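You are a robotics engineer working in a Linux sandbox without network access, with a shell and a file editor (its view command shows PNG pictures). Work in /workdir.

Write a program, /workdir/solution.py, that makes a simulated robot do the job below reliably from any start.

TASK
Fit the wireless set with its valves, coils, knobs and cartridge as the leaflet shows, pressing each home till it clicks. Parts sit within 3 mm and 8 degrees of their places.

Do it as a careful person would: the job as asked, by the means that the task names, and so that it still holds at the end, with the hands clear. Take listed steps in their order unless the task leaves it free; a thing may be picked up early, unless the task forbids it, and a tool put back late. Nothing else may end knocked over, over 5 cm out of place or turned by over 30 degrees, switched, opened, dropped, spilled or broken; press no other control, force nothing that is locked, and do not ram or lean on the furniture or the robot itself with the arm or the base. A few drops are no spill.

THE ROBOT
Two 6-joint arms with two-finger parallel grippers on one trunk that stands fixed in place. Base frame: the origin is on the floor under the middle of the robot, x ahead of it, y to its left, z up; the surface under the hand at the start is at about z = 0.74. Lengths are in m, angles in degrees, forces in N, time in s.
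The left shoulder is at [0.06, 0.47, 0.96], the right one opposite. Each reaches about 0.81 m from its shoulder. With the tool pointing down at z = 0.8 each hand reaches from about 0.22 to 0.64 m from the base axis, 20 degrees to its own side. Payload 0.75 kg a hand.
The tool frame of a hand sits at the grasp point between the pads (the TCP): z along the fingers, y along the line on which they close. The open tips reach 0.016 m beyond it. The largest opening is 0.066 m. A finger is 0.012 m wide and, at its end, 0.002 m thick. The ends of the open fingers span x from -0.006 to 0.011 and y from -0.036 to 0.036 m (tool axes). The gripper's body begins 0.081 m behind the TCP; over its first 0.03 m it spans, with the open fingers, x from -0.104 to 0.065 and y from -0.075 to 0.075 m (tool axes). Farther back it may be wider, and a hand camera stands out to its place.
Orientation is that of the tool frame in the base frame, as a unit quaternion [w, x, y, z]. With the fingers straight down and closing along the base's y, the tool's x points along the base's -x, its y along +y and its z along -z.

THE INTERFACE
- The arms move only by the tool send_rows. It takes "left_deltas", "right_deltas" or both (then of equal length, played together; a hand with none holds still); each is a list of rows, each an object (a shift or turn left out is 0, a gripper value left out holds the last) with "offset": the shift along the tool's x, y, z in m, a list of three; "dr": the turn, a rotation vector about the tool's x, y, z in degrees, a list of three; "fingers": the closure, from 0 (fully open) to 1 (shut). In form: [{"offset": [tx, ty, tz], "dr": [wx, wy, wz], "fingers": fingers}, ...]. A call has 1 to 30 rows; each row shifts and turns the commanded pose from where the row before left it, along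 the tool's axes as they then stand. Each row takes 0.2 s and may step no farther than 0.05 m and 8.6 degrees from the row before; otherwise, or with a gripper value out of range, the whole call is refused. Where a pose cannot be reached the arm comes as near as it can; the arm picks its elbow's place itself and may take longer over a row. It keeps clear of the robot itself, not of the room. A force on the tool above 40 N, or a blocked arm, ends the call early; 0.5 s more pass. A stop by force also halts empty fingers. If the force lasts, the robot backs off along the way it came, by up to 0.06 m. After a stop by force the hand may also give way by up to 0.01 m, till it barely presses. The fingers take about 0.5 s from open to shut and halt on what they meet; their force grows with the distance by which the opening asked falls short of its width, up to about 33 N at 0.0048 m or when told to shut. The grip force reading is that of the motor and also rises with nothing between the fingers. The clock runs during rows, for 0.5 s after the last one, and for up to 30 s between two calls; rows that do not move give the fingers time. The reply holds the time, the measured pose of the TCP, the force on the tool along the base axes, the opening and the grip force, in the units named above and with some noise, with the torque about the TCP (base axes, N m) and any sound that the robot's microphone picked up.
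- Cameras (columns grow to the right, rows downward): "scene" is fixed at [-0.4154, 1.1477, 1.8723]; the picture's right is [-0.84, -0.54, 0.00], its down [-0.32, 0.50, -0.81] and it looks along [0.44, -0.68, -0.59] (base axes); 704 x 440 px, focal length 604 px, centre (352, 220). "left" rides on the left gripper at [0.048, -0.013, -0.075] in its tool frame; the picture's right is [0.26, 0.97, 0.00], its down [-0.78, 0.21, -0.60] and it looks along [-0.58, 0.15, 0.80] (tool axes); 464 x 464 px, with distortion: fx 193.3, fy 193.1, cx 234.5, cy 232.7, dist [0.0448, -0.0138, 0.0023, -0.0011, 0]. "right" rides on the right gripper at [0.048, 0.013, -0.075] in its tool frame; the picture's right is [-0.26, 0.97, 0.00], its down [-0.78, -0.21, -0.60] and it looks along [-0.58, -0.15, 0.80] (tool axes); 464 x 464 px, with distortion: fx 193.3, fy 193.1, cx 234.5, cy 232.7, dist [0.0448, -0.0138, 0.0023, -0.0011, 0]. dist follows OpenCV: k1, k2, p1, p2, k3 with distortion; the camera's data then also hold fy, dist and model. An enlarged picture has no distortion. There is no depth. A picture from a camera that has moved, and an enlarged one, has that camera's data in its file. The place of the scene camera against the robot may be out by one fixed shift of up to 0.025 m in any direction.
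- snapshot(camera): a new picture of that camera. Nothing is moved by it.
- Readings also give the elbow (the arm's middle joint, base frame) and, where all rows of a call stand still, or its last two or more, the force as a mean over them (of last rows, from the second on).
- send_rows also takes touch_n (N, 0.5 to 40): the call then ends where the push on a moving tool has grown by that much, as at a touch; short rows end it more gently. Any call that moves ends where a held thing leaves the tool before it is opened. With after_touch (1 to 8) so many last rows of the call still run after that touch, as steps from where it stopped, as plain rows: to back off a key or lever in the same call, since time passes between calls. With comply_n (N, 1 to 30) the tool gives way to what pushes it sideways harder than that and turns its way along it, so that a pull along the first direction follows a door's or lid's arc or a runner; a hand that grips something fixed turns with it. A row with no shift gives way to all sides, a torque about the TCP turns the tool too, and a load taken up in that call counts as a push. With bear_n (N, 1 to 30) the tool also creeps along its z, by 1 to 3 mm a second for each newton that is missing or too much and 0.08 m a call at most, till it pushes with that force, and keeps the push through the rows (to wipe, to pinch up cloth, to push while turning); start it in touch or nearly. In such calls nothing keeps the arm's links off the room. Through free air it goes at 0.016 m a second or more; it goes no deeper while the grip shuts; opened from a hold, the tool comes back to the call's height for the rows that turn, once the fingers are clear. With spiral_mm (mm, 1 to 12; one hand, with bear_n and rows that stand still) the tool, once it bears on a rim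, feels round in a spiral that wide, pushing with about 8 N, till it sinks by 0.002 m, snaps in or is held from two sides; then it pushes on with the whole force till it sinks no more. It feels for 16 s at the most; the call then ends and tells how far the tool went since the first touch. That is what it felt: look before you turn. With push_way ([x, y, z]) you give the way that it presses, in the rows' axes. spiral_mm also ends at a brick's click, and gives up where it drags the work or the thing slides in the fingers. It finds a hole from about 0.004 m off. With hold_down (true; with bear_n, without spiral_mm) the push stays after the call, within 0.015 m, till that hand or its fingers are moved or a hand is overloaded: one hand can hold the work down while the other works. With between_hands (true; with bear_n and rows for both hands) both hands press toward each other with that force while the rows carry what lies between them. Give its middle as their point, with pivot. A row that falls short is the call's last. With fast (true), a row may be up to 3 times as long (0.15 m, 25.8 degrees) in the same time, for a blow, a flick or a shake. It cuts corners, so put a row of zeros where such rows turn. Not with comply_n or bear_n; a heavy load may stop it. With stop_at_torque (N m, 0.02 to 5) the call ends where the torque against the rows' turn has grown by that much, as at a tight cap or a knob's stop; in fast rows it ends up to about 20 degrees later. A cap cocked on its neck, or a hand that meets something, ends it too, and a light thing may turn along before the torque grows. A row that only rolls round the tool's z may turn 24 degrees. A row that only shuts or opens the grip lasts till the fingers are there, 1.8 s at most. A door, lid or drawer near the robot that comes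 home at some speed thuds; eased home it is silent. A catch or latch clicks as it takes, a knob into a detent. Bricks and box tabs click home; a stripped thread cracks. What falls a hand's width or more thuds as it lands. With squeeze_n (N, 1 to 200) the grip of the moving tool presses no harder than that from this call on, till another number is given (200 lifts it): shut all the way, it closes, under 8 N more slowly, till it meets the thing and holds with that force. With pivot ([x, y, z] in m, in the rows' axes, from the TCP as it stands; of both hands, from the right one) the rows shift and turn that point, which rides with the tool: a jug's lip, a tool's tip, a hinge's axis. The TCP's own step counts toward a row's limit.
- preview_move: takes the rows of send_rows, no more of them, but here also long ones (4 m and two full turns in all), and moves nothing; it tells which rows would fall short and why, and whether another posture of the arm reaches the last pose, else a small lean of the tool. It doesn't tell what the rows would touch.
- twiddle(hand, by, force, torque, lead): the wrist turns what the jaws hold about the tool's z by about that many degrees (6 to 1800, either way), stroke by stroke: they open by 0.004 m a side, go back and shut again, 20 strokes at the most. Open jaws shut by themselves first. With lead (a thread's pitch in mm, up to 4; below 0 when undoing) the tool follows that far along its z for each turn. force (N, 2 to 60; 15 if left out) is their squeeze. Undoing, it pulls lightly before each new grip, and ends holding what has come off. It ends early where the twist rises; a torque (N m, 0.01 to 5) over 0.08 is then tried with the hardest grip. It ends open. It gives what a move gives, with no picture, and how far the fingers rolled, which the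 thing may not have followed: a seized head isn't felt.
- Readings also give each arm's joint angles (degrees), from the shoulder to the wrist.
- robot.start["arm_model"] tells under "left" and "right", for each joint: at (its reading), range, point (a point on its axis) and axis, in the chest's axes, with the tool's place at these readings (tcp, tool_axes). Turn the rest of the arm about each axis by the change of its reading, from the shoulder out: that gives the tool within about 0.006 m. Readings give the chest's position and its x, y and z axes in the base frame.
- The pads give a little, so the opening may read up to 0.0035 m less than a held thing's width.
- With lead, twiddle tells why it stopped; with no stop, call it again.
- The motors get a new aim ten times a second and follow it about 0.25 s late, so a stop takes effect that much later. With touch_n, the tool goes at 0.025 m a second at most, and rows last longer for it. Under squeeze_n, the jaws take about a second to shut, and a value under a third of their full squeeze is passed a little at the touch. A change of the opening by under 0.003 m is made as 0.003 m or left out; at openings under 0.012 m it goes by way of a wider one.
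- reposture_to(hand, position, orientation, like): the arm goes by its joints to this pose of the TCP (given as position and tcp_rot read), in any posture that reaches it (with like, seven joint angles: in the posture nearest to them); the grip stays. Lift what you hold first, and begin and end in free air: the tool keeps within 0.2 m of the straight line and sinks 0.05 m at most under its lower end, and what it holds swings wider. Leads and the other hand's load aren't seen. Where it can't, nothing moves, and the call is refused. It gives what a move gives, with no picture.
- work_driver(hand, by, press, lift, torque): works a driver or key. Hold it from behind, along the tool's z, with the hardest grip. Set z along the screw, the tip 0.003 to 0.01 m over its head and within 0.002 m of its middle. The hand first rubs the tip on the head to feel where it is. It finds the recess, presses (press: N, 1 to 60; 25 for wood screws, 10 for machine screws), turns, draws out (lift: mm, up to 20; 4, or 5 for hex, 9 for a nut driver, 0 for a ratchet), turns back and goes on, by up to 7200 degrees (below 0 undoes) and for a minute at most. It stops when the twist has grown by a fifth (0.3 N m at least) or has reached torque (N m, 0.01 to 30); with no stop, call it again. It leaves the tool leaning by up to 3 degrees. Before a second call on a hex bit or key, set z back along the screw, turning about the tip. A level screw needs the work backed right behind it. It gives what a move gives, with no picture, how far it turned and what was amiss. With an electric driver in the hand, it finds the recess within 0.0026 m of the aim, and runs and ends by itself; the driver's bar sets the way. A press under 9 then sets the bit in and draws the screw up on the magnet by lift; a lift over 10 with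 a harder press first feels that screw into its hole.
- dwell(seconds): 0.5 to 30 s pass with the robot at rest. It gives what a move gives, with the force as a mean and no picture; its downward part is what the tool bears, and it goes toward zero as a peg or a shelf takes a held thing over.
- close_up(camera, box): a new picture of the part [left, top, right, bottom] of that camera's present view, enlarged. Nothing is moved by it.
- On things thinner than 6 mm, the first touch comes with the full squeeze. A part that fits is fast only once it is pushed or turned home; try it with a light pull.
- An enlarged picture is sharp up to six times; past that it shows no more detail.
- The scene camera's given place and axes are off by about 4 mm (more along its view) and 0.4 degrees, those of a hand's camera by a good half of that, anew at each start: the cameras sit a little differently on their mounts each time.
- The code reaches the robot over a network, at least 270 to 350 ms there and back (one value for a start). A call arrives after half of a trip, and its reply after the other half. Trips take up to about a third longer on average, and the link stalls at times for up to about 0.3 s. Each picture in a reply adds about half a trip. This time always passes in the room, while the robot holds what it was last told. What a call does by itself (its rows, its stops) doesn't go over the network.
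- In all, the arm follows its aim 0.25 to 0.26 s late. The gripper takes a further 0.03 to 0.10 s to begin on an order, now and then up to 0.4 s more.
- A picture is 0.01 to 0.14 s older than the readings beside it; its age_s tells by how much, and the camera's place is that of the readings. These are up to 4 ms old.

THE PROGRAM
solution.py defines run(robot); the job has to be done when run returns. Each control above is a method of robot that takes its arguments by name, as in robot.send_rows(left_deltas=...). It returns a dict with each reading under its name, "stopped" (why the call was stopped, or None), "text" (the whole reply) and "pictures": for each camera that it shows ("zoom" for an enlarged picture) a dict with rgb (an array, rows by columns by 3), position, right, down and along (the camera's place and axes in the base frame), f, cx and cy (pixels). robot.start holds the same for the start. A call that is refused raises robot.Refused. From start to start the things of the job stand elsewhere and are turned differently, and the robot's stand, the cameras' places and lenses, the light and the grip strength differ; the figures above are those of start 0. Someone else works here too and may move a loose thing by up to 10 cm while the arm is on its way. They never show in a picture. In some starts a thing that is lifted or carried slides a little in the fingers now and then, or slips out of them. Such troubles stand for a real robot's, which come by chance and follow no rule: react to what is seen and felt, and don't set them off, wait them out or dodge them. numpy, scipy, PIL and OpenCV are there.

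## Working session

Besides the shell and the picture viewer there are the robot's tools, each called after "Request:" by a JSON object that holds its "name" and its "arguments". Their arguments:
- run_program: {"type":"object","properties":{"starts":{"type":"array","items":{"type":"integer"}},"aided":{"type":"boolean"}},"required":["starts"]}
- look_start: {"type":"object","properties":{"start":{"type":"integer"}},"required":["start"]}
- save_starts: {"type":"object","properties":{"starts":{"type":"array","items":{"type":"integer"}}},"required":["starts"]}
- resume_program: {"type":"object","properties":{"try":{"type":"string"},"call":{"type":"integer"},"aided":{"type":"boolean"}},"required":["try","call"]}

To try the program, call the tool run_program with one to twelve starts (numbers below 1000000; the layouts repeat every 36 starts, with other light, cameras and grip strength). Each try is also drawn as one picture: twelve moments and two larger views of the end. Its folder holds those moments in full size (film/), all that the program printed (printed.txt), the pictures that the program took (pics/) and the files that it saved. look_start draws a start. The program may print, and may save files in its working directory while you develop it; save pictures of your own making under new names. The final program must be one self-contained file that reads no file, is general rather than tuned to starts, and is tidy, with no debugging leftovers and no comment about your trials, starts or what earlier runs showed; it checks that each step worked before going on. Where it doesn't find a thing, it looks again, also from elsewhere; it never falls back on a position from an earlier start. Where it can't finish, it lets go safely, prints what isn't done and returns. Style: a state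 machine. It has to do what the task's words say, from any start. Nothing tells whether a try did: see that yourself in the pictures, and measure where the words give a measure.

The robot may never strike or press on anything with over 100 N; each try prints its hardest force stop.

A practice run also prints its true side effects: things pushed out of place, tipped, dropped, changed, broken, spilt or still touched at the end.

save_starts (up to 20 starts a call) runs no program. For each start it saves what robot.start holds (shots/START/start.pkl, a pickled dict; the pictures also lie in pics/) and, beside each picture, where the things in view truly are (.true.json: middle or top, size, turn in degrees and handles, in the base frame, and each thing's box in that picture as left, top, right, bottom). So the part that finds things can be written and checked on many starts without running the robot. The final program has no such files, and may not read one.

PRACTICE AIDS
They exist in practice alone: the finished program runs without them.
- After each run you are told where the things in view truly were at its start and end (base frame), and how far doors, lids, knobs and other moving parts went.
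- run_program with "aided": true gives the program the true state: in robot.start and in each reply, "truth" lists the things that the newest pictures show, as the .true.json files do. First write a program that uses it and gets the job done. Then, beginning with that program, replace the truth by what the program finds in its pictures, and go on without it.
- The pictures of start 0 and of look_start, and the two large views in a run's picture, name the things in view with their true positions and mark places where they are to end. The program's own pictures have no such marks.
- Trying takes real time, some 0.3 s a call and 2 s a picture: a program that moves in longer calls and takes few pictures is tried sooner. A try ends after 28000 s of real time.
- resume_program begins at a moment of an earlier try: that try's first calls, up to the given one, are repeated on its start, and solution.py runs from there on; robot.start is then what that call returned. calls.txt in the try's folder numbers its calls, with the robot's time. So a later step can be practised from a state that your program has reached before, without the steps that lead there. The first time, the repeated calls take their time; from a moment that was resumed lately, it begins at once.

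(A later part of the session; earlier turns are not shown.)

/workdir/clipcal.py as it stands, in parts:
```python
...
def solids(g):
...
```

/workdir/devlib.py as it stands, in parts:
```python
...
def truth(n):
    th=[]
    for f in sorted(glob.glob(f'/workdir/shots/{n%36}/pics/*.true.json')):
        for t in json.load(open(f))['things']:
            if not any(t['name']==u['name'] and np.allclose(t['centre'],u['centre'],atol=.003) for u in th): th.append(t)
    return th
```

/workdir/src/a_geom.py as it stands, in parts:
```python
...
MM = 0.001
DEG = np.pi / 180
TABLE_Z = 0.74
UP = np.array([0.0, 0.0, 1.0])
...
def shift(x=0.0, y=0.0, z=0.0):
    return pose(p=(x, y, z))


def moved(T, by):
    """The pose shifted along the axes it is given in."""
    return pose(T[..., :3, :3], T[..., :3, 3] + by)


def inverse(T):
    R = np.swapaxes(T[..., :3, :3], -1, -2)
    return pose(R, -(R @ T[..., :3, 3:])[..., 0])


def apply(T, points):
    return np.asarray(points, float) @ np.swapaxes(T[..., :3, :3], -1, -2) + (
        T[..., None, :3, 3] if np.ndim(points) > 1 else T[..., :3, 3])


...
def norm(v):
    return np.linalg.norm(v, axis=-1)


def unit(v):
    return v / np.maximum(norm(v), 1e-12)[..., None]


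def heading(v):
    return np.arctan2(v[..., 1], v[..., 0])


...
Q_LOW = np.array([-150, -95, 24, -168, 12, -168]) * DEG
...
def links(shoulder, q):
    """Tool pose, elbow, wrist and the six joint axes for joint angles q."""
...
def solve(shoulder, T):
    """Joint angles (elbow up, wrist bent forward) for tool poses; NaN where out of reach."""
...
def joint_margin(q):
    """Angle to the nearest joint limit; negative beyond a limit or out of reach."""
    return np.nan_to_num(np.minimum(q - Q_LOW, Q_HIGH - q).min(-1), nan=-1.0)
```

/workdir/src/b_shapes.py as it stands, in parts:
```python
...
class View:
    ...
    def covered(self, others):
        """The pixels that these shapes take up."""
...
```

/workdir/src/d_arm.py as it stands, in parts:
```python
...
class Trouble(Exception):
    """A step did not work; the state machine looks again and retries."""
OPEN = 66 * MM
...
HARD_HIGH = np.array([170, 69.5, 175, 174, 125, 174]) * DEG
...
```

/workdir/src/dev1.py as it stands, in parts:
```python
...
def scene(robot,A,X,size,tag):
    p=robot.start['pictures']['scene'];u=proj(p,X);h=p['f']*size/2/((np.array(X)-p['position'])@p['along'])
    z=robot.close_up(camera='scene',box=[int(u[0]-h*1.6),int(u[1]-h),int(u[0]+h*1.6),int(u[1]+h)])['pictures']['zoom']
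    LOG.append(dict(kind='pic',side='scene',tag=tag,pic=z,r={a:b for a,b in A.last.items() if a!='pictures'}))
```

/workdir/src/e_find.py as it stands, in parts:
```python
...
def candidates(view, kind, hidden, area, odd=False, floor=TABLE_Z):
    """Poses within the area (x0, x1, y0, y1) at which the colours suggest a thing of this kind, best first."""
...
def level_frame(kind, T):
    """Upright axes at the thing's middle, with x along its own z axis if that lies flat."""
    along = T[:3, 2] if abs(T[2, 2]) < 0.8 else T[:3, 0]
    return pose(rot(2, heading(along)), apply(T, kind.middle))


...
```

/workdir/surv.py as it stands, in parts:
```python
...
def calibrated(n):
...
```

```bash
cd /workdir && cat src/d_arm.py src/e_find.py; cat devlib.py surv.py t.py; cat src/e8.py
```

```text
# ---------------------------------------------------------------- one arm

class Trouble(Exception):
    """A step did not work; the state machine looks again and retries."""


OPEN = 66 * MM
ROW_TIME = 0.2
FAST, SLOW, CREEP = 0.16, 0.06, 0.015
SAG = np.array([0, -0.5, -0.5, 0, -0.3, 0]) * DEG
FRICTION = np.array([0.27, 0.6, 0.4, 0.13, 0.1, 0.25]) * DEG
STIFFNESS = np.array([45, 70, 220, 30, 100, 12.0])
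HARD_LOW = np.array([-170, -100, 15, -174, 6, -174]) * DEG
HARD_HIGH = np.array([170, 69.5, 175, 174, 125, 174]) * DEG


class Arm:
    """Moves by joint angles. q are true angles: the readings plus the errors that calibration has found."""

    def __init__(self, robot, side):
        sign = 1 if side == "right" else -1
        self.robot, self.side = robot, side
        self.shoulder = np.array([0.06, -0.47 * sign, 0.96])
        self.signs = np.array([sign, 1, 1, sign, 1, sign])
        self.nominal_mount = pose(rot(2, (90 + 14.85 * sign) * DEG) @ rot(0, -36.65 * DEG),
                                  np.array([47.7, 12.7 * sign, -75]) * MM)
        self.errors = np.zeros(12)
        self.sounds = []
        self.note(robot.start)
        droop = self.read[1] + self.read[2] + self.read[4] - np.pi
        self.aim = self.read - np.clip(droop, 0, 2 * DEG) * SAG / SAG.sum()
        self.lead, self.friction = SAG.copy(), FRICTION.copy()

    def note(self, reply):
        """Take the readings over; the position refines the rounded joint angles."""
        q = np.delete(reply[self.side + "_joint angles"], 2) * DEG * self.signs
        J = self.jacobian(q)[:3]
        miss = reply[self.side + "_position"] - forward(self.shoulder, q)[:3, 3]
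        self.read = q + J.T @ np.linalg.solve(J @ J.T + 0.01 * np.eye(3), miss)
        self.width = reply[self.side + "_width"]
        self.force = np.array(reply.get(self.side + "_mean force", reply[self.side + "_wrist_force"]))

    def jacobian(self, q, point=None):
        T, elbow, wrist, axes = links(self.shoulder, q)
        pivots = np.array([self.shoulder, self.shoulder, elbow, wrist, wrist, wrist])
        return np.c_[np.cross(axes, (T[:3, 3] if point is None else point) - pivots), axes].T

    @property
    def q(self):
        return self.read + self.errors[:6]

    @property
    def tool(self):
        return forward(self.shoulder, self.q)

    @property
    def mount(self):
        return self.nominal_mount @ from_step(self.errors[6:])

    def camera(self, read, errors):
        return forward(self.shoulder, read + errors[:6]) @ self.nominal_mount @ from_step(errors[6:])

    def send(self, rows, **options):
        reply = self.robot.send_rows(**{self.side + "_deltas": rows}, **options)
        self.note(reply)
        self.sounds += [line for line in reply["text"].splitlines() if "click" in line]
        if reply["stopped"] or "out of reach" in reply["text"]:
            self.aim = self.read.copy()
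            raise Trouble(f"the {self.side} arm was stopped: {reply['stopped'] or 'out of reach'}")

    def play(self, aims):
        """One row for each set of joint aims."""
        aims = np.clip(aims, HARD_LOW, HARD_HIGH)
        for first in range(0, len(aims), 30):
            poses = forward(self.shoulder, np.vstack([self.aim, aims[first:first + 30]]))
            self.aim = aims[first:first + 30][-1]
            self.send([{"offset": step[:3].tolist(), "dr": (step[3:] / DEG).tolist()}
                       for step in to_step(inverse(poses[:-1]) @ poses[1:])])

    def glide(self, path, speed=FAST):
        """Follow a path of joint angles from here, leading each joint by its sag and friction."""
        corners = np.vstack([self.q, path])
        fine = np.concatenate([np.linspace(a, b, 20, endpoint=False) for a, b in zip(corners, corners[1:])]
                              + [corners[-1:]])
        poses = forward(self.shoulder, fine)
        steps = to_step(inverse(poses[:-1]) @ poses[1:])
        turn = np.maximum(norm(steps[:, 3:]), np.abs(np.diff(fine, axis=0)).max(1))
        rows = np.r_[0, np.cumsum(np.maximum(norm(steps[:, :3]), turn * 0.28) / (speed * ROW_TIME) + 1e-9)]
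        count = int(np.ceil(rows[-1]))
        marks = np.r_[0, 0.4, np.arange(1, count), count - 0.4, count] * rows[-1] / count
        points = np.stack([np.interp(marks, rows, angles) for angles in fine.T], 1)
        way = np.diff(points, axis=0)
        way = np.clip(way / np.maximum(0.1 * np.abs(way).max(1, keepdims=True), 1e-9), -1, 1)
        rest = points[1:] - self.errors[:6] + self.lead
        aims = rest + self.friction * way
        self.play(np.vstack([aims, aims[-1], rest[-1]]))
        self.lead = np.clip(self.lead + (corners[-1] - self.q) * np.abs(way[-1]), SAG - 2 * DEG, SAG + 2 * DEG)
        self.friction = FRICTION.copy()

    def nudge(self, q, rows=1):
        """A small step to q, from which the joints' sag and friction are learned."""
        step = q - self.q
        way = np.sign(step) * (np.abs(step) > np.array([0.015, 0.015, 0.02, 0.05, 0.05, 0.12]) * DEG)
        rest = q - self.errors[:6] + self.lead
        aims = rest + self.friction * way - np.outer(np.linspace(1, 0, rows + 1)[1:], step)
        self.play(np.vstack([aims, aims[-1], aims[-1], rest]))
        short = np.clip(q - self.q, -0.5 * DEG, 0.5 * DEG) * np.abs(way)
        friction = np.clip(self.friction + short * way / 2, 0.3 * FRICTION, 2 * FRICTION)
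        self.lead += short - (friction - self.friction) * way
        self.friction = friction

    def miss(self, q):
        """How far the tool is from where q puts it; a degree counts as half a millimetre."""
        step = to_step(inverse(forward(self.shoulder, q)) @ self.tool)
        return np.hypot(norm(step[:3]), 0.03 * norm(step[3:]))

    def settle(self, q, within):
        for _ in range(6):
            if self.miss(q) < within:
                break
            self.nudge(q)

    def joints_for(self, T):
        q = solve(self.shoulder, T)
        if not np.all((q - self.errors[:6] > HARD_LOW) & (q - self.errors[:6] < HARD_HIGH)):
            raise Trouble(f"the {self.side} arm cannot reach there")
        return q

    def straight(self, T, speed=SLOW):
        self.glide(self.joints_for(between(self.tool, T, np.linspace(0, 1, 7)[1:])), speed)

    def grip(self, width, **options):
        self.send([{"fingers": float(np.clip(1 - width / OPEN, 0, 1))}], **options)

    def look(self, at=None, size=0.0):
        """The camera's whole view, or an enlarged one of that size round a point."""
        camera, frame = self.camera(self.read, self.errors), np.array([0, 0, 464, 464])
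        if at is not None:
            spot = apply(inverse(camera), at)
            half = np.clip(193 * size / 2 / max(spot[2], 0.03), 39, 232)
            middle = np.clip(232 + 193 * spot[:2] / max(spot[2], 0.03), half, 464 - half)
            frame = np.r_[middle - half, middle + half].round()
        view = View(self.robot.close_up(camera=self.side, box=[int(n) for n in frame])["pictures"]["zoom"])
        view.T, view.arm, view.read = camera, self, self.read.copy()
        return view


class Calibration:
    """The arms' joint and camera errors and the set's place, from all sightings of the set."""

    ARM_DOUBT = np.r_[np.array([1.5, 1.5, 1.5, 3, 2, 3]) * DEG, [2 * MM] * 3, [0.25 * DEG] * 3]
    MODEL_DOUBT = np.r_[[0.8 * MM] * 3, [0.2 * DEG] * 3]

    def __init__(self, arms):
        self.arms, self.sightings, self.places = arms, [], []

    @staticmethod
    def standing(place):
        return pose(rot(2, place[..., 2]), place * (1, 1, 0) + TABLE_Z * UP)

    @property
    def T(self):
        return self.standing(self.places[-1])

    def add(self, view, fit, set_moved=False):
        if set_moved or not self.places:
            self.places.append(np.r_[fit.T[:2, 3], heading(fit.T[:3, 0])])
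        camera = inverse(fit.T) @ view.T
        R, p = camera[:3, :3], camera[:3, 3]
        carry = np.block([[R, np.cross(p, R.T).T], [np.zeros((3, 3)), R]]) * self.MODEL_DOUBT
        whiten = np.linalg.inv(np.linalg.cholesky(np.linalg.inv(fit.stiffness) + carry @ carry.T))
        self.sightings.append((self.arms.index(view.arm), len(self.places) - 1, view.read, inverse(camera), whiten))
        which, place, read, seen, whiten = (np.array(column) for column in zip(*self.sightings))

        def residuals(x):
            errors = x[:24].reshape(2, 12)
            cameras = np.stack([arm.camera(read, e) for arm, e in zip(self.arms, errors)])[which, np.arange(len(read))]
            miss = to_step(inverse(self.standing(x[24:].reshape(-1, 3)[place])) @ cameras @ seen)
            miss = (whiten @ miss[..., None])[..., 0]
            miss /= (1 + (norm(miss)[:, None] / 5) ** 2) ** 0.3
            return np.r_[miss.ravel(), (errors / self.ARM_DOUBT).ravel()]

        x = least_squares(residuals, np.concatenate([arm.errors for arm in self.arms] + self.places),
                          x_scale=0.01, max_nfev=30).x
        self.arms[0].errors, self.arms[1].errors, self.places = x[:12], x[12:24], list(x[24:].reshape(-1, 3))


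# ---------------------------------------------------------------- finding things in pictures

def colour_score(view, kind, poses, hidden):
    """How well the kind's probes show their colours at these poses, and the share of them that is in sight."""
    score, sight = 1.0, 1.0
    for names, points in kind.probes:
        values = view.read_off(np.where(hidden, np.nan, view.likeness(names)), apply(poses, points))
        seen = np.isfinite(values).mean(-1)
        score = score * (np.nan_to_num(values).mean(-1) + 0.5 * (1 - seen))
        sight = np.minimum(sight, seen)
    return score ** (1 / len(kind.probes)), sight


def candidates(view, kind, hidden, area, odd=False, floor=TABLE_Z):
    """Poses within the area (x0, x1, y0, y1) at which the colours suggest a thing of this kind, best first."""
    names, points = kind.probes[0]
    rests = kind.resting(combined(turns(2, range(0, 360, 20)), kind.odd) if odd else kind.headings @ kind.lying[0], floor)
    keys = apply(rests, points.mean(0))
    grid = np.stack(np.meshgrid(np.arange(*area[:2], kind.pitch), np.arange(*area[2:], kind.pitch), [0]), -1)[:, :, 0]
    key_colour = np.nan_to_num(view.read_off(view.likeness(names) * ~hidden, grid + keys[:, 2].mean() * UP))
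    seeds = grid[ndimage.uniform_filter(key_colour, int(25 * MM / kind.pitch) | 1) > 0.18]
    seeds = seeds[::1 + len(seeds) * len(rests) // 150000]
    poses = moved(rests, seeds[:, None] - keys * (1, 1, 0)).reshape(-1, 4, 4)
    score, sight = colour_score(view, kind, poses, hidden)
    good = np.flatnonzero((score > (0.45 if odd else 0.6)) & (sight > 0.3))
    poses, found = poses[good[np.argsort(-score[good])]], []
    while len(poses) and len(found) <= kind.count:
        found.append(poses[0])
        poses = poses[norm(apply(poses, kind.middle) - apply(poses[0], kind.middle)) > 0.35 * kind.size]
    return found


def level_frame(kind, T):
    """Upright axes at the thing's middle, with x along its own z axis if that lies flat."""
    along = T[:3, 2] if abs(T[2, 2]) < 0.8 else T[:3, 0]
    return pose(rot(2, heading(along)), apply(T, kind.middle))


def merit(fit):
    return fit.support * min(fit.count / 60, 1)


def match(views, kind, guesses, spread, others, reach, frame=None, keep=3):
    """The best fit of a kind in the views, starting from guesses that may be off by reach."""
    slid = [(guess, *slide_onto(views[0], kind.shape, guess, reach, others)) for guess in guesses]
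    fits = []
    for guess, start, _ in sorted(slid, key=lambda entry: -entry[2])[:keep]:
        axes = level_frame(kind, guess) if frame is None else frame
        fit = Fit(views, kind.shape, guess, spread, others, 0.05 * kind.size, axes, start)
        if len(kind.spins) > 1:
            spins = pose(kind.spins)
            outlines = [Edges(views[0], kind.shape, fit.T @ spin, others) for spin in spins]
            spin = spins[np.argmax([np.sum(e.agreement(e.pixels(fit.T @ spin), 1.4) - 0.3) if len(e.points) > 3 else 0
                                    for e, spin in zip(outlines, spins)])]
            guess, fit.T = guess @ spin, fit.T @ spin
        fits.append(Fit(views, kind.shape, guess, spread, others, 0.025 * kind.size, axes, fit.T))
    return max(fits, key=merit)
import sys,pickle,glob,json
sys.path.insert(0,'/workdir/src')
import numpy as np
np.set_printoptions(precision=3,suppress=True,linewidth=170)
for _f in sorted(glob.glob('/workdir/src/[a-h]_*.py')): exec(compile(open(_f).read(),_f,'exec'))
def draw(view,shape,T,others=(),scale=2,im=None):
    if im is None: im=cv2.resize(view.rgb,None,fx=scale,fy=scale,interpolation=cv2.INTER_CUBIC)
    e=Edges(view,shape,T,others)
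    if len(e.points)<2: return im
    at,sure=e.search(T,2.5);p=e.pixels(T)
    for a,b,s in zip(p,at,sure):
        ok=s>.3 and np.linalg.norm(a-b)<1.5
        x,y=((a+.5)*scale).astype(int)
        im[max(y-1,0):y+1,max(x-1,0):x+1]=(0,255,255) if ok else (255,0,255)
    return im
def tile(ims,cols,out='/workdir/v/m.png',labels=None):
    h=max(i.shape[0] for i in ims);w=max(i.shape[1] for i in ims);W=np.zeros((h*((len(ims)+cols-1)//cols),w*cols,3),'u1')
    for k,i in enumerate(ims):
        i=np.ascontiguousarray(i)
        if labels: cv2.putText(i,str(labels[k]),(4,16),0,.5,(255,255,0),1,cv2.LINE_AA)
        W[h*(k//cols):h*(k//cols)+i.shape[0],w*(k%cols):w*(k%cols)+i.shape[1]]=i
    cv2.imwrite(out,W[...,::-1])
def log(run): return pickle.load(open(f'/workdir/runs/{run}/log.pkl','rb'))
def tool_pose(r,s): return pose(Rotation.from_quat(np.roll(r[s+'_tcp_rot'],-1)).as_matrix(),r[s+'_position'])
def truth(n):
    th=[]
    for f in sorted(glob.glob(f'/workdir/shots/{n%36}/pics/*.true.json')):
        for t in json.load(open(f))['things']:
            if not any(t['name']==u['name'] and np.allclose(t['centre'],u['centre'],atol=.003) for u in th): th.append(t)
    return th
from devlib import *
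import time
SET=set_shape();G=gripper_shape(OPEN)
def survey(n,run='013'):
    class Rb: start=pickle.load(open(f'shots/{n%36}/start.pkl','rb'))
    arms={s:Arm(Rb,s) for s in('left','right')};V=[]
    for s,r,b,p in pickle.load(open(f'runs/{run}_start{n}/survey.pkl','rb')):
        v=View({**p,'rgb':cv2.imdecode(p['rgb'],1)});v.arm,v.read=arms[s],r;v.T=v.arm.camera(r,v.arm.errors);V.append(v)
    return arms,[V[i:i+3] for i in range(0,len(V),3)]
def calibrated(n):
    arms,V=survey(n);t=[t for t in truth(n) if t['name']=='wireless set'][0];S0=S=pose(rot(2,t['yaw']*DEG),t['centre'][:2]+[.74]);C=Calibration(list(arms.values()));done=set()
    for rep in range(2):
      for k,vs in enumerate(V):
        if k in done: continue
        for v in vs: v.T=v.arm.camera(v.read,v.arm.errors)
        v=vs[0];O=[(G,v.T@inverse(v.arm.mount))]
        T,sc=slide_onto(v,SET,S,.04 if rep==0 else .01,O);f=Fit([v],SET,S,[.03]*3+[.08]*3,O,reach=.015 if rep==0 else .006,start=T);f=Fit([v],SET,S,[.03]*3+[.08]*3,O,reach=.006,start=f.T);f=Fit(vs,SET,f.T,[.03]*3+[.08]*3,O,reach=.003)
        if f.support>.75 and f.count>200: C.add(v,f);done.add(k);S=C.T
    for vs in V:
        for v in vs: v.T=v.arm.camera(v.read,v.arm.errors)
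    e=to_step(inverse(S0)@S);print(n,sorted(done),(e[:2]/MM).round(1),(e[5]/DEG).round(1),[(a.errors/np.r_[[DEG]*6,[MM]*3,[DEG]*3]).round(1)[:9].tolist() for a in arms.values()])
    return arms,V,S
def ortho(v,z,res=.002):
    X,Y=np.meshgrid(np.arange(.82,.14,-res),np.arange(.56,-.8,-res),indexing='ij');P=np.stack([X,Y,0*X+z],-1);u=v.project(P.reshape(-1,3)).reshape(X.shape+(2,)).astype('f4')
    m=np.ones(v.rgb.shape[:2],'u1');P0=v.T@inverse(v.arm.mount)
    for k in(0,1): cv2.fillConvexPoly(m,cv2.convexHull(v.project(apply(P0,G.corners[16*k:16*k+12])).astype('i4')),0)
    ok=cv2.remap(m,u,None,cv2.INTER_NEAREST)*(apply(inverse(v.T),P.reshape(-1,3))[:,2].reshape(X.shape)>.02);d=P-v.T[:3,3]
    return cv2.remap(v.rgb,u,None,cv2.INTER_LINEAR),ok*(-d[...,2]/norm(d)**2)**1*(v.f/195)**.2
if __name__=='__main__':
  ims=[]
  for n in(0,2,12,17,24,27):
    arms,V,S=calibrated(n);O=[ortho(v,.755) for vs in V for v in vs];W=np.array([w for _,w in O]);I=np.array([i for i,_ in O]);im=np.take_along_axis(I,W.argmax(0)[None,...,None],0)[0]*(W.max(0)>0)[...,None].astype('u1')
    for t in truth(n): cv2.drawMarker(im,(int((.56-t['centre'][1])/.002+.5),int((.82-t['centre'][0])/.002+.5)),(0,255,255),0,5)
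    ims.append(im)
  tile(ims,2)
from surv import *
NM={'valve':'radio valve','knob':'tuning knob','cartridge':'yellow cartridge','set':'wireless set'}
tm={}
for n in(0,2,12,17,24,27):
    arms,V,S=calibrated(n);TR=truth(n);leaf=None
    for kind in[RADIO,LEAFLET]+BLOCKS+PARTS:
        o=[]
        for k,vs in enumerate(V):
            t0=time.time();v=vs[0];O=[(G,v.T@inverse(v.arm.mount))]+([(RADIO.envelope,S)] if kind is not RADIO else [])+([(LEAFLET.envelope,leaf[1])] if leaf and kind is not LEAFLET else []);h=v.covered(O)
            for T in candidates(v,kind,h,(.17,.8,-.74,.5))[:kind.count]:
                sc=colour_score(v,kind,T,h);c=apply(T,kind.middle)
                if kind is LEAFLET and(not leaf or sc[0]>leaf[0]):leaf=(sc[0],T)
                d=min([norm(c[:2]-t['centre'][:2]) for t in TR if t['name']==NM.get(kind.name,kind.name)]+[.999])
                o.append('%d:%.2f/%d'%(k,sc[0],d/MM)+(' %.3f,%.3f,%d'%(*T[:2,3],heading(T[:3,0])/DEG) if kind is LEAFLET else ''))
            tm[kind.name]=tm.get(kind.name,0)+(time.time()-t0)/48
        print('  ',kind.name,*o)
print(tm)
import pickle
DOWN=np.diag([-1.,1,-1])
SURVEY={'left':[(.32,.02,1.04,0,0),(.50,.08,1.06,20,-25),(.55,.30,1.04,8,0),(.33,.30,1.03,0,0)],
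        'right':[(.32,-.14,1.04,0,0),(.52,-.16,1.06,20,25),(.55,-.44,1.04,8,0),(.33,-.44,1.03,0,0)]}
def run(robot):
    out=[];arms=[Arm(robot,s) for s in SURVEY]
    arms[1].glide([np.radians([0,-20,95,0,100,0])])
    for A in arms:
        for x,y,z,tilt,yaw in SURVEY[A.side]:
            A.glide([A.joints_for(pose(rot(2,yaw*DEG)@rot(1,-tilt*DEG)@DOWN,(x,y,z)))])
            for b in([0,0,464,464],[0,0,260,260],[204,0,464,260]):
                p=robot.close_up(camera=A.side,box=b)['pictures']['zoom'];p['rgb']=cv2.imencode('.png',p['rgb'])[1];out.append((A.side,A.read.copy(),b,p))
        A.glide([np.radians([0,-20,95,0,100,0])])
    pickle.dump(out,open('survey.pkl','wb'))
```

View /workdir/start0/pics/000_scene.png

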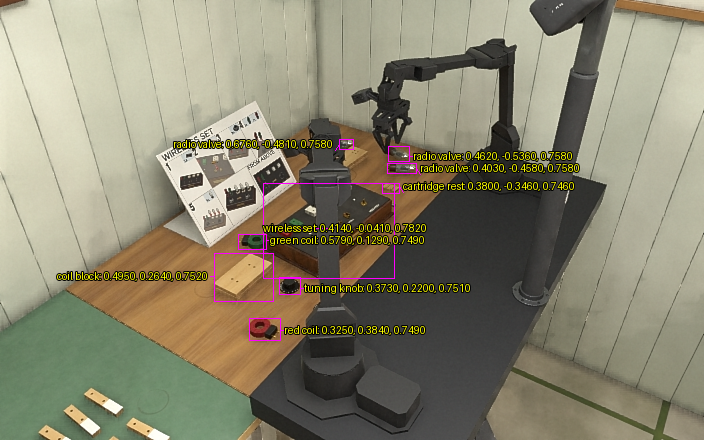

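```bash
cd /workdir && python3 -c "
from devlib import *
for t in truth(0): print(t)
"; ls runs runs/013_start0; cat runs/013_start0/calls.txt | head -20; ls v
```

```text
{'name': 'wireless set', 'centre': [0.414, -0.041, 0.782], 'size': [0.38, 0.21, 0.084], 'yaw': -94.0, 'tilt': 0, 'foot_top_z': [0.74, 0.824], 'box': [-10, 17, 287, 266]}
{'name': 'radio valve', 'centre': [0.676, -0.481, 0.758], 'size': [0.038, 0.038, 0.1], 'yaw': -41.0, 'tilt': 86, 'foot_top_z': [0.732, 0.783]}
{'name': 'radio valve', 'centre': [0.403, -0.458, 0.758], 'size': [0.038, 0.038, 0.1], 'yaw': -50.0, 'tilt': 86, 'foot_top_z': [0.732, 0.783]}
{'name': 'radio valve', 'centre': [0.462, -0.536, 0.758], 'size': [0.038, 0.038, 0.1], 'yaw': -84.0, 'tilt': 86, 'foot_top_z': [0.732, 0.783]}
{'name': 'red coil', 'centre': [0.325, 0.384, 0.749], 'size': [0.018, 0.051, 0.08], 'yaw': 5.0, 'tilt': 91, 'foot_top_z': [0.739, 0.759], 'box': [392, 163, 449, 214]}
{'name': 'green coil', 'centre': [0.579, 0.129, 0.749], 'size': [0.018, 0.051, 0.08], 'yaw': -155.0, 'tilt': 91, 'foot_top_z': [0.739, 0.759], 'box': [211, 258, 237, 279]}
{'name': 'tuning knob', 'centre': [0.373, 0.22, 0.751], 'size': [0.056, 0.056, 0.023], 'yaw': 179.0, 'tilt': 0, 'foot_top_z': [0.74, 0.763], 'box': [292, 169, 328, 203]}
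{'name': 'tuning knob', 'centre': [0.242, 0.245, 0.751], 'size': [0.056, 0.056, 0.023], 'yaw': -23.0, 'tilt': 0, 'foot_top_z': [0.74, 0.763], 'box': [353, 71, 405, 124]}
{'name': 'yellow cartridge', 'centre': [0.34, -0.265, 0.746], 'size': [0.046, 0.012, 0.012], 'yaw': -13.0, 'tilt': 0, 'foot_top_z': [0.74, 0.752]}
{'name': 'coil block', 'centre': [0.495, 0.264, 0.752], 'size': [0.15, 0.08, 0.025], 'yaw': -90.0, 'tilt': 0, 'foot_top_z': [0.74, 0.765], 'box': [258, 223, 335, 272]}
{'name': 'cartridge rest', 'centre': [0.38, -0.346, 0.746], 'size': [0.03, 0.05, 0.012], 'yaw': -90.0, 'tilt': 0, 'foot_top_z': [0.74, 0.752]}
runs:
003_start2
004_start2
005_start2
006_start2
007_start4
007_start5
007_start8
008_start8
008_start9
009_start8
010_start8
011_start8
012_start8
013_start0
013_start12
013_start17
013_start2
013_start24
013_start27

runs/013_start0:
calls.txt
film
film.png
pics
printed.txt
solution.py
survey.pkl
1 4.1 s send_rows
2 7.0 s send_rows
3 7.3 s close_up
4 7.8 s close_up
5 8.4 s close_up
6 11.6 s send_rows
7 12.0 s close_up
8 12.5 s close_up
9 13.0 s close_up
10 16.5 s send_rows
11 16.8 s close_up
12 17.4 s close_up
13 17.9 s close_up
14 21.4 s send_rows
15 21.8 s close_up
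16 22.3 s close_up
17 22.9 s close_up
18 26.3 s send_rows
19 30.4 s send_rows
20 30.7 s close_up
lay.png
lay0.png
lay1.png
m.png
m0.png
m2.png
```

View /workdir/v/lay.png

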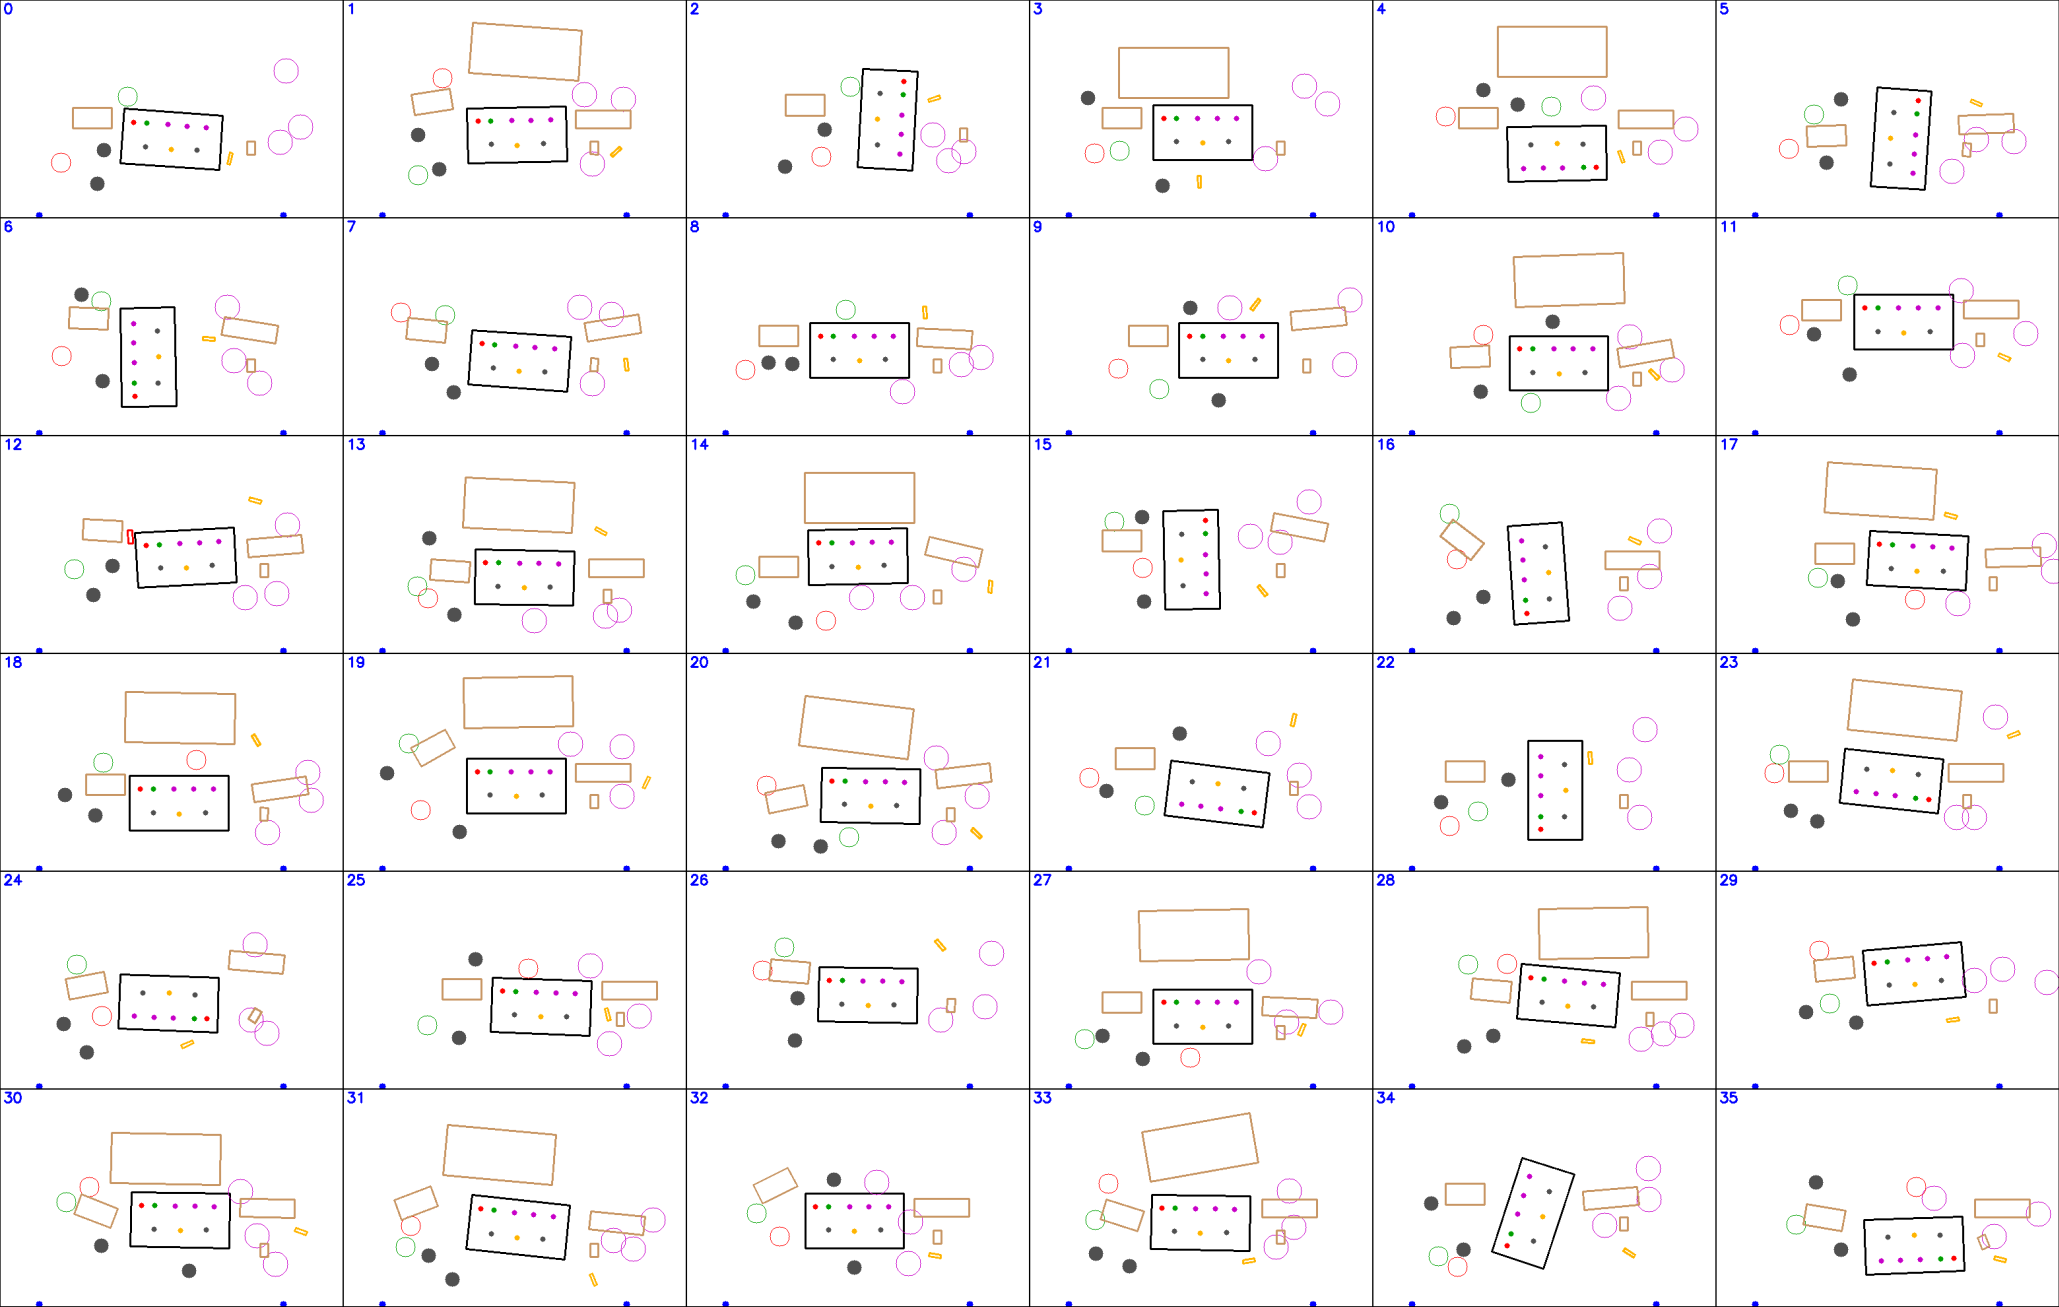

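```bash
cd /workdir && cat > src/f_plan.py <<'EOF'


# ---------------------------------------------------------------- planning

FINGER_BALLS = [(a * x, b * y, z, r, b) for a in (-1, 1) for b in (-1, 1) for x, y, z, r in
                [(4, 1, 14, 2), (5, 2, 9, 3), (6, 3, 3, 4), (8, 6, -10, 6), (13, 8, -25, 8), (18, 13, -45, 12), (18, 15, -65, 14)]]
BODY_BALLS = ([(x, y, -93, 13, 0) for x in (-10, 10) for y in (-64, -35, 0, 35, 64)]
              + [(x, y, z, 14, 0) for x, z in ((-64, -122), (-92, -118), (-98, -130), (-72, -138)) for y in (-13, 13)]
              + [(54, y, -83, 16, 0) for y in (-10, 10)] + [(-6, 0, -125, 32, 0), (0, 0, -160, 38, 0), (0, 0, -200, 38, 0)])
HAND_BALLS = np.array(FINGER_BALLS + BODY_BALLS, float) * (MM, MM, MM, MM, 0.5)
HOVER = 55 * MM
TRANSFER_COST = 2.0


class Room:
    """The things and walls that the arm has to keep clear of."""

    def __init__(self, bodies, bounds):
        self.bounds = bounds
        self.solids = [(inverse(T @ where), half, radius) for kind, T in bodies for where, half, radius in kind.bulk]
        self.solids.append((shift(0.33, 0, -0.7), np.array([0.5, 1, 0.133]), 0.0))

    def gaps(self, points):
        """Distances from points to the nearest thing or wall, up to 0.1 m."""
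        flat = points.reshape(-1, 3)
        gap = np.minimum(np.minimum(self.bounds[1] - flat[:, 0], flat[:, 1] - self.bounds[2]), 0.1)
        for back, half, radius in self.solids:
            over = np.abs(apply(back, flat)) - half
            near = np.flatnonzero(np.maximum(np.maximum(over[:, 0], over[:, 1]), over[:, 2]) < 0.1 + radius)
            over = over[near]
            side = norm(np.maximum(over[:, :2], 0)) + np.minimum(over[:, :2].max(1), 0) - radius
            over = np.stack([side, over[:, 2]], 1)
            gap[near] = np.minimum(gap[near], norm(np.maximum(over, 0)) + np.minimum(over.max(1), 0))
        return gap.reshape(points.shape[:-1])

    def clearance(self, arm, q, width, load=np.zeros((0, 4))):
        """The least gap round the arm at each set of joint angles; the fingertips may come near the table."""
        T, elbow, wrist, _ = links(arm.shoulder, q)
        balls = np.vstack([HAND_BALLS[:, :4], load])
        balls[:len(HAND_BALLS), 1] += HAND_BALLS[:, 4] * width
        points = np.concatenate([apply(T, balls[:, :3]), np.linspace(wrist, elbow, 5, axis=1)[:, 1:]], 1)
        radii = np.r_[balls[:, 3], 0.035, 0.035, 0.04, 0.05]
        return (np.minimum(self.gaps(points), points[..., 2] - TABLE_Z + 6 * MM * (radii < 5 * MM)) - radii).min(1)

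    def cost(self, arm, grips, width, way, lengths):
        """What speaks against reaching each of these tool poses along its way; infinite where it cannot be done."""
        q = solve(arm.shoulder, moved(grips[..., None, :, :], way[..., None, :] * np.array(lengths)[:, None]))
        margin = joint_margin(q).min(-1)
        usable = (margin > 0) & (np.nan_to_num(np.abs(np.diff(q, axis=-2))).max((-1, -2)) < 40 * DEG)
        gap = self.clearance(arm, q[usable].reshape(-1, 6), width).reshape(-1, len(lengths)).min(1)
        cost = np.full(usable.shape, np.inf)
        cost[usable] = (np.where(gap > -6 * MM, np.clip(1 - gap / (9 * MM), 0, None) ** 2 * 4, np.inf)
                        + np.clip(1 - margin[usable] / (15 * DEG), 0, None) ** 2)
        return cost

    def route(self, arm, goal, width, load=np.zeros((0, 4))):
        """Joint angles by which the arm gets to the goal, lifted on the way as far as is needed."""
        lifts = np.array([(0, a, b, 0, 0, 0) for a, b in ((0, 0), (-8, 5), (-16, 10), (-28, 20), (-45, 35))]) * DEG
        paths = np.clip([(arm.q, arm.q + a, goal + b, goal) for a in lifts for b in lifts], Q_LOW - 1, HARD_HIGH + 0.1)
        q = np.concatenate([np.linspace(paths[:, k], paths[:, k + 1], count, axis=1)
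                            for k, count in enumerate((5, 24, 5))], 1)
        gap = self.clearance(arm, q.reshape(-1, 6), width, load).reshape(q.shape[:2])
        steps = np.abs(np.diff(q, axis=1)).max(-1)
        risk = np.sum(np.clip(1 - gap[:, 1:] / (45 * MM), 0, None) ** 3 * (steps + 0.01), 1)
        return paths[np.argmin(100 * risk + steps.sum(1))][1:]


def way_up(grips):
    """The way that leads up from a grip without either finger crossing what is between them."""
    return unit(UP - grips[..., 2, 1:2] * grips[..., :3, 1])


def pick_costs(room, arm, kind, grips):
    """Costs of taking a part with these tool poses, and the opening to come with."""
    slacks = np.array([9, 4]) * MM
    openings = np.minimum(kind.width + 2 * slacks, OPEN)
    upright = grips[..., 2, 2] < -0.3
    costs = np.full((2,) + upright.shape, np.inf)
    for k, opening in enumerate(openings):
        costs[k][upright] = k + 3 * grips[upright][:, 2, 1] ** 2 + room.cost(
            arm, grips[upright], opening, way_up(grips[upright]), (0, 12 * MM, 30 * MM, HOVER))
    return costs.min(0), openings[costs.argmin(0)]


def seat_costs(room, arm, kind, grips):
    upright = grips[..., 2, 2] < -0.15
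    costs = np.full(upright.shape, np.inf)
    costs[upright] = room.cost(arm, grips[upright], kind.width + 12 * MM, UP, (0, 20 * MM, HOVER))
    return costs


class Move:
    """One part to be taken by one arm, either to its seat or to a spot from which it can be taken better."""

    def __init__(self, cost, thing, arm, grip, opening, seat, spot=None):
        self.cost, self.thing, self.arm, self.grip, self.opening = cost, thing, arm, grip, opening
        self.seat, self.spot = seat, spot


class Planner:
    """Chooses the next move of a step so that all its parts can still be fitted."""

    def __init__(self, scene, arms, things, seats):
        self.scene, self.arms, self.things, self.seats = scene, arms, things, seats
        self.picks = {thing: np.array([pick_costs(scene.room(without=thing), arm, thing.kind, thing.T @ thing.kind.grips)
                                       for arm in arms]) for thing in things}
        self.seatings = {}

    def seating(self, seat, filled=frozenset()):
        """For each arm and grip, the cost at this seat once the filled ones are taken."""
        if (seat, filled) not in self.seatings:
            room, kind = self.scene.room(filled=filled), seat.kind
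            grips = self.scene.place_of(seat) @ kind.grips[:len(kind.symmetry)]
            self.seatings[seat, filled] = np.array(
                [seat_costs(room, arm, kind, grips).min(0) for arm in self.arms])[:, None] + kind.costs + seat.penalty
        return self.seatings[seat, filled]

    def sequence(self, things, filled=frozenset()):
        """The least cost of fitting these things, and the first thing and seat of that order."""
        options = [(0.0 if not things or len(filled) == len(self.seats) else 1e4, None, None)]
        for thing in things:
            for seat in self.seats:
                if seat.kind is thing.kind and seat not in filled:
                    pick = self.picks[thing][:, 0]
                    cost = (self.seating(seat, filled) + np.minimum(pick, pick.min() + TRANSFER_COST)).min()
                    rest = self.sequence([t for t in things if t is not thing], filled | {seat})[0]
                    options.append((min(cost, 100) * (1 + 0.1 * len(things)) + rest, thing, seat))
        return min(options, key=lambda option: option[0])

    def next_move(self):
        _, thing, seat = self.sequence(self.things)
        pick, opening = self.picks[thing][:, 0], self.picks[thing][:, 1]
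        total = pick + self.seating(seat)
        best = np.unravel_index(total.argmin(), total.shape)
        moves = [Move(total[best], thing, self.arms[best[0]], thing.kind.grips[best[1:]], opening[best], seat)]
        if total[best] > pick.min() + self.seating(seat).min() + TRANSFER_COST:
            moves += self.transfers(thing, seat)
        move = min(moves, key=lambda move: move.cost)
        if not np.isfinite(move.cost):
            raise Trouble(f"no way to fit the {thing.kind.name}")
        return move

    def transfers(self, thing, seat):
        """Moves that lay the thing down where a grip that suits the seat can take it."""
        kind, room = thing.kind, self.scene.room(without=thing)
        spots = self.scene.free_spots(room, kind)
        seating, onward = self.seating(seat)[:, 0], np.full(len(spots), np.inf)
        for a, g in zip(*np.unravel_index(np.argsort(seating, None)[:8], seating.shape)):
            grips = spots[:, None] @ kind.grips[:, g]
            top = grips[np.arange(len(spots)), np.argmin(grips[..., 2, 2] + np.abs(grips[..., 2, 1]), 1)]
            onward = np.minimum(onward, seating[a, g] + self.spot_costs(room, self.arms[a], kind, top))
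        pick, opening = self.picks[thing][:, 0], self.picks[thing][:, 1]
        spots, onward, moves = spots[onward < 20], onward[onward < 20], []
        for best in zip(*np.unravel_index(np.argsort(pick, None)[:16], pick.shape)):
            if np.isfinite(pick[best]) and len(spots):
                arm, grip = self.arms[best[0]], kind.grips[best[1:]]
                turned = kind.symmetry[np.argmin((spots[0] @ kind.symmetry @ grip)[:, 2, 2].round(2))]
                total = (onward + self.spot_costs(room, arm, kind, spots @ turned @ grip)
                         + 0.5 * norm(spots[:, :3, 3] - thing.T[:3, 3]))
                moves.append(Move(TRANSFER_COST + pick[best] + total.min(), thing, arm, grip, opening[best], seat,
                                  spots[total.argmin()] @ turned))
        return moves

    @staticmethod
    def spot_costs(room, arm, kind, grips):
        upright = grips[:, 2, 2] < -0.3
        costs = np.full(len(grips), np.inf)
        costs[upright] = 3 * grips[upright, 2, 1] ** 2 + room.cost(
            arm, grips[upright], min(kind.width + 24 * MM, OPEN), UP, (0, HOVER))
        return costs
EOF
cat > /tmp/y.py <<'EOF'
import sys; sys.path.insert(0,'/workdir')
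from surv import *
for n in(0,17):
    arms,V,S=calibrated(n);TR=truth(n)
    for kind in PARTS:
        for k,vs in enumerate(V):
            v=vs[0];O=[(G,v.T@inverse(v.arm.mount)),(RADIO.envelope,S)];h=v.covered(O)
            for T in candidates(v,kind,h,(.17,.8,-.7,.5))[:kind.count]:
                c=apply(T,kind.middle);t=min(TR,key=lambda t:norm(c[:2]-t['centre'][:2]))
                if norm(c[:2]-t['centre'][:2])<.02 and kind.name!='knob': print(kind.name,k,t['centre'],t['yaw'],round(heading(level_frame(kind,T)[:3,0])/DEG))
EOF
python3 /tmp/y.py | sort | awk '!s[$1 $(NF-3) $(NF-2) $(NF-1)]++'; python3 surv.py >/dev/null
```

```text
0 [0, 1, 3, 4, 5, 7] [-0.5 10.5] -0.4 [[1.3, 0.2, 0.0, -2.8, -2.0, -0.1, -0.2, -1.1, 0.1], [-0.6, 0.2, -0.3, 1.5, -1.9, -3.2, 0.0, 0.1, -0.1]]
17 [4, 5, 6, 7] [-1.6  5.8] 0.7 [[0.0, 0.0, 0.0, 0.0, 0.0, 0.0, 0.0, 0.0, 0.0], [-0.0, 0.4, 0.1, 0.6, -1.9, 2.6, 0.9, -0.6, -0.2]]
cartridge 0 [0.34, -0.265, 0.746] -13.0 160
cartridge 4 [0.642, -0.283, 0.746] 74.0 70
green coil 0 [0.579, 0.129, 0.749] -155.0 180
green coil 4 [0.404, 0.227, 0.749] 80.0 48
red coil 0 [0.325, 0.384, 0.749] 5.0 0
red coil 4 [0.319, -0.145, 0.749] -36.0 -36
valve 1 [0.676, -0.481, 0.758] -41.0 -90
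valve 4 [0.305, -0.31, 0.758] 14.0 -90
valve 4 [0.403, -0.458, 0.758] -50.0 -150
valve 6 [0.428, -0.679, 0.758] -84.0 -160
valve 6 [0.462, -0.536, 0.758] -84.0 160
valve 6 [0.527, -0.644, 0.758] -99.0 20
```

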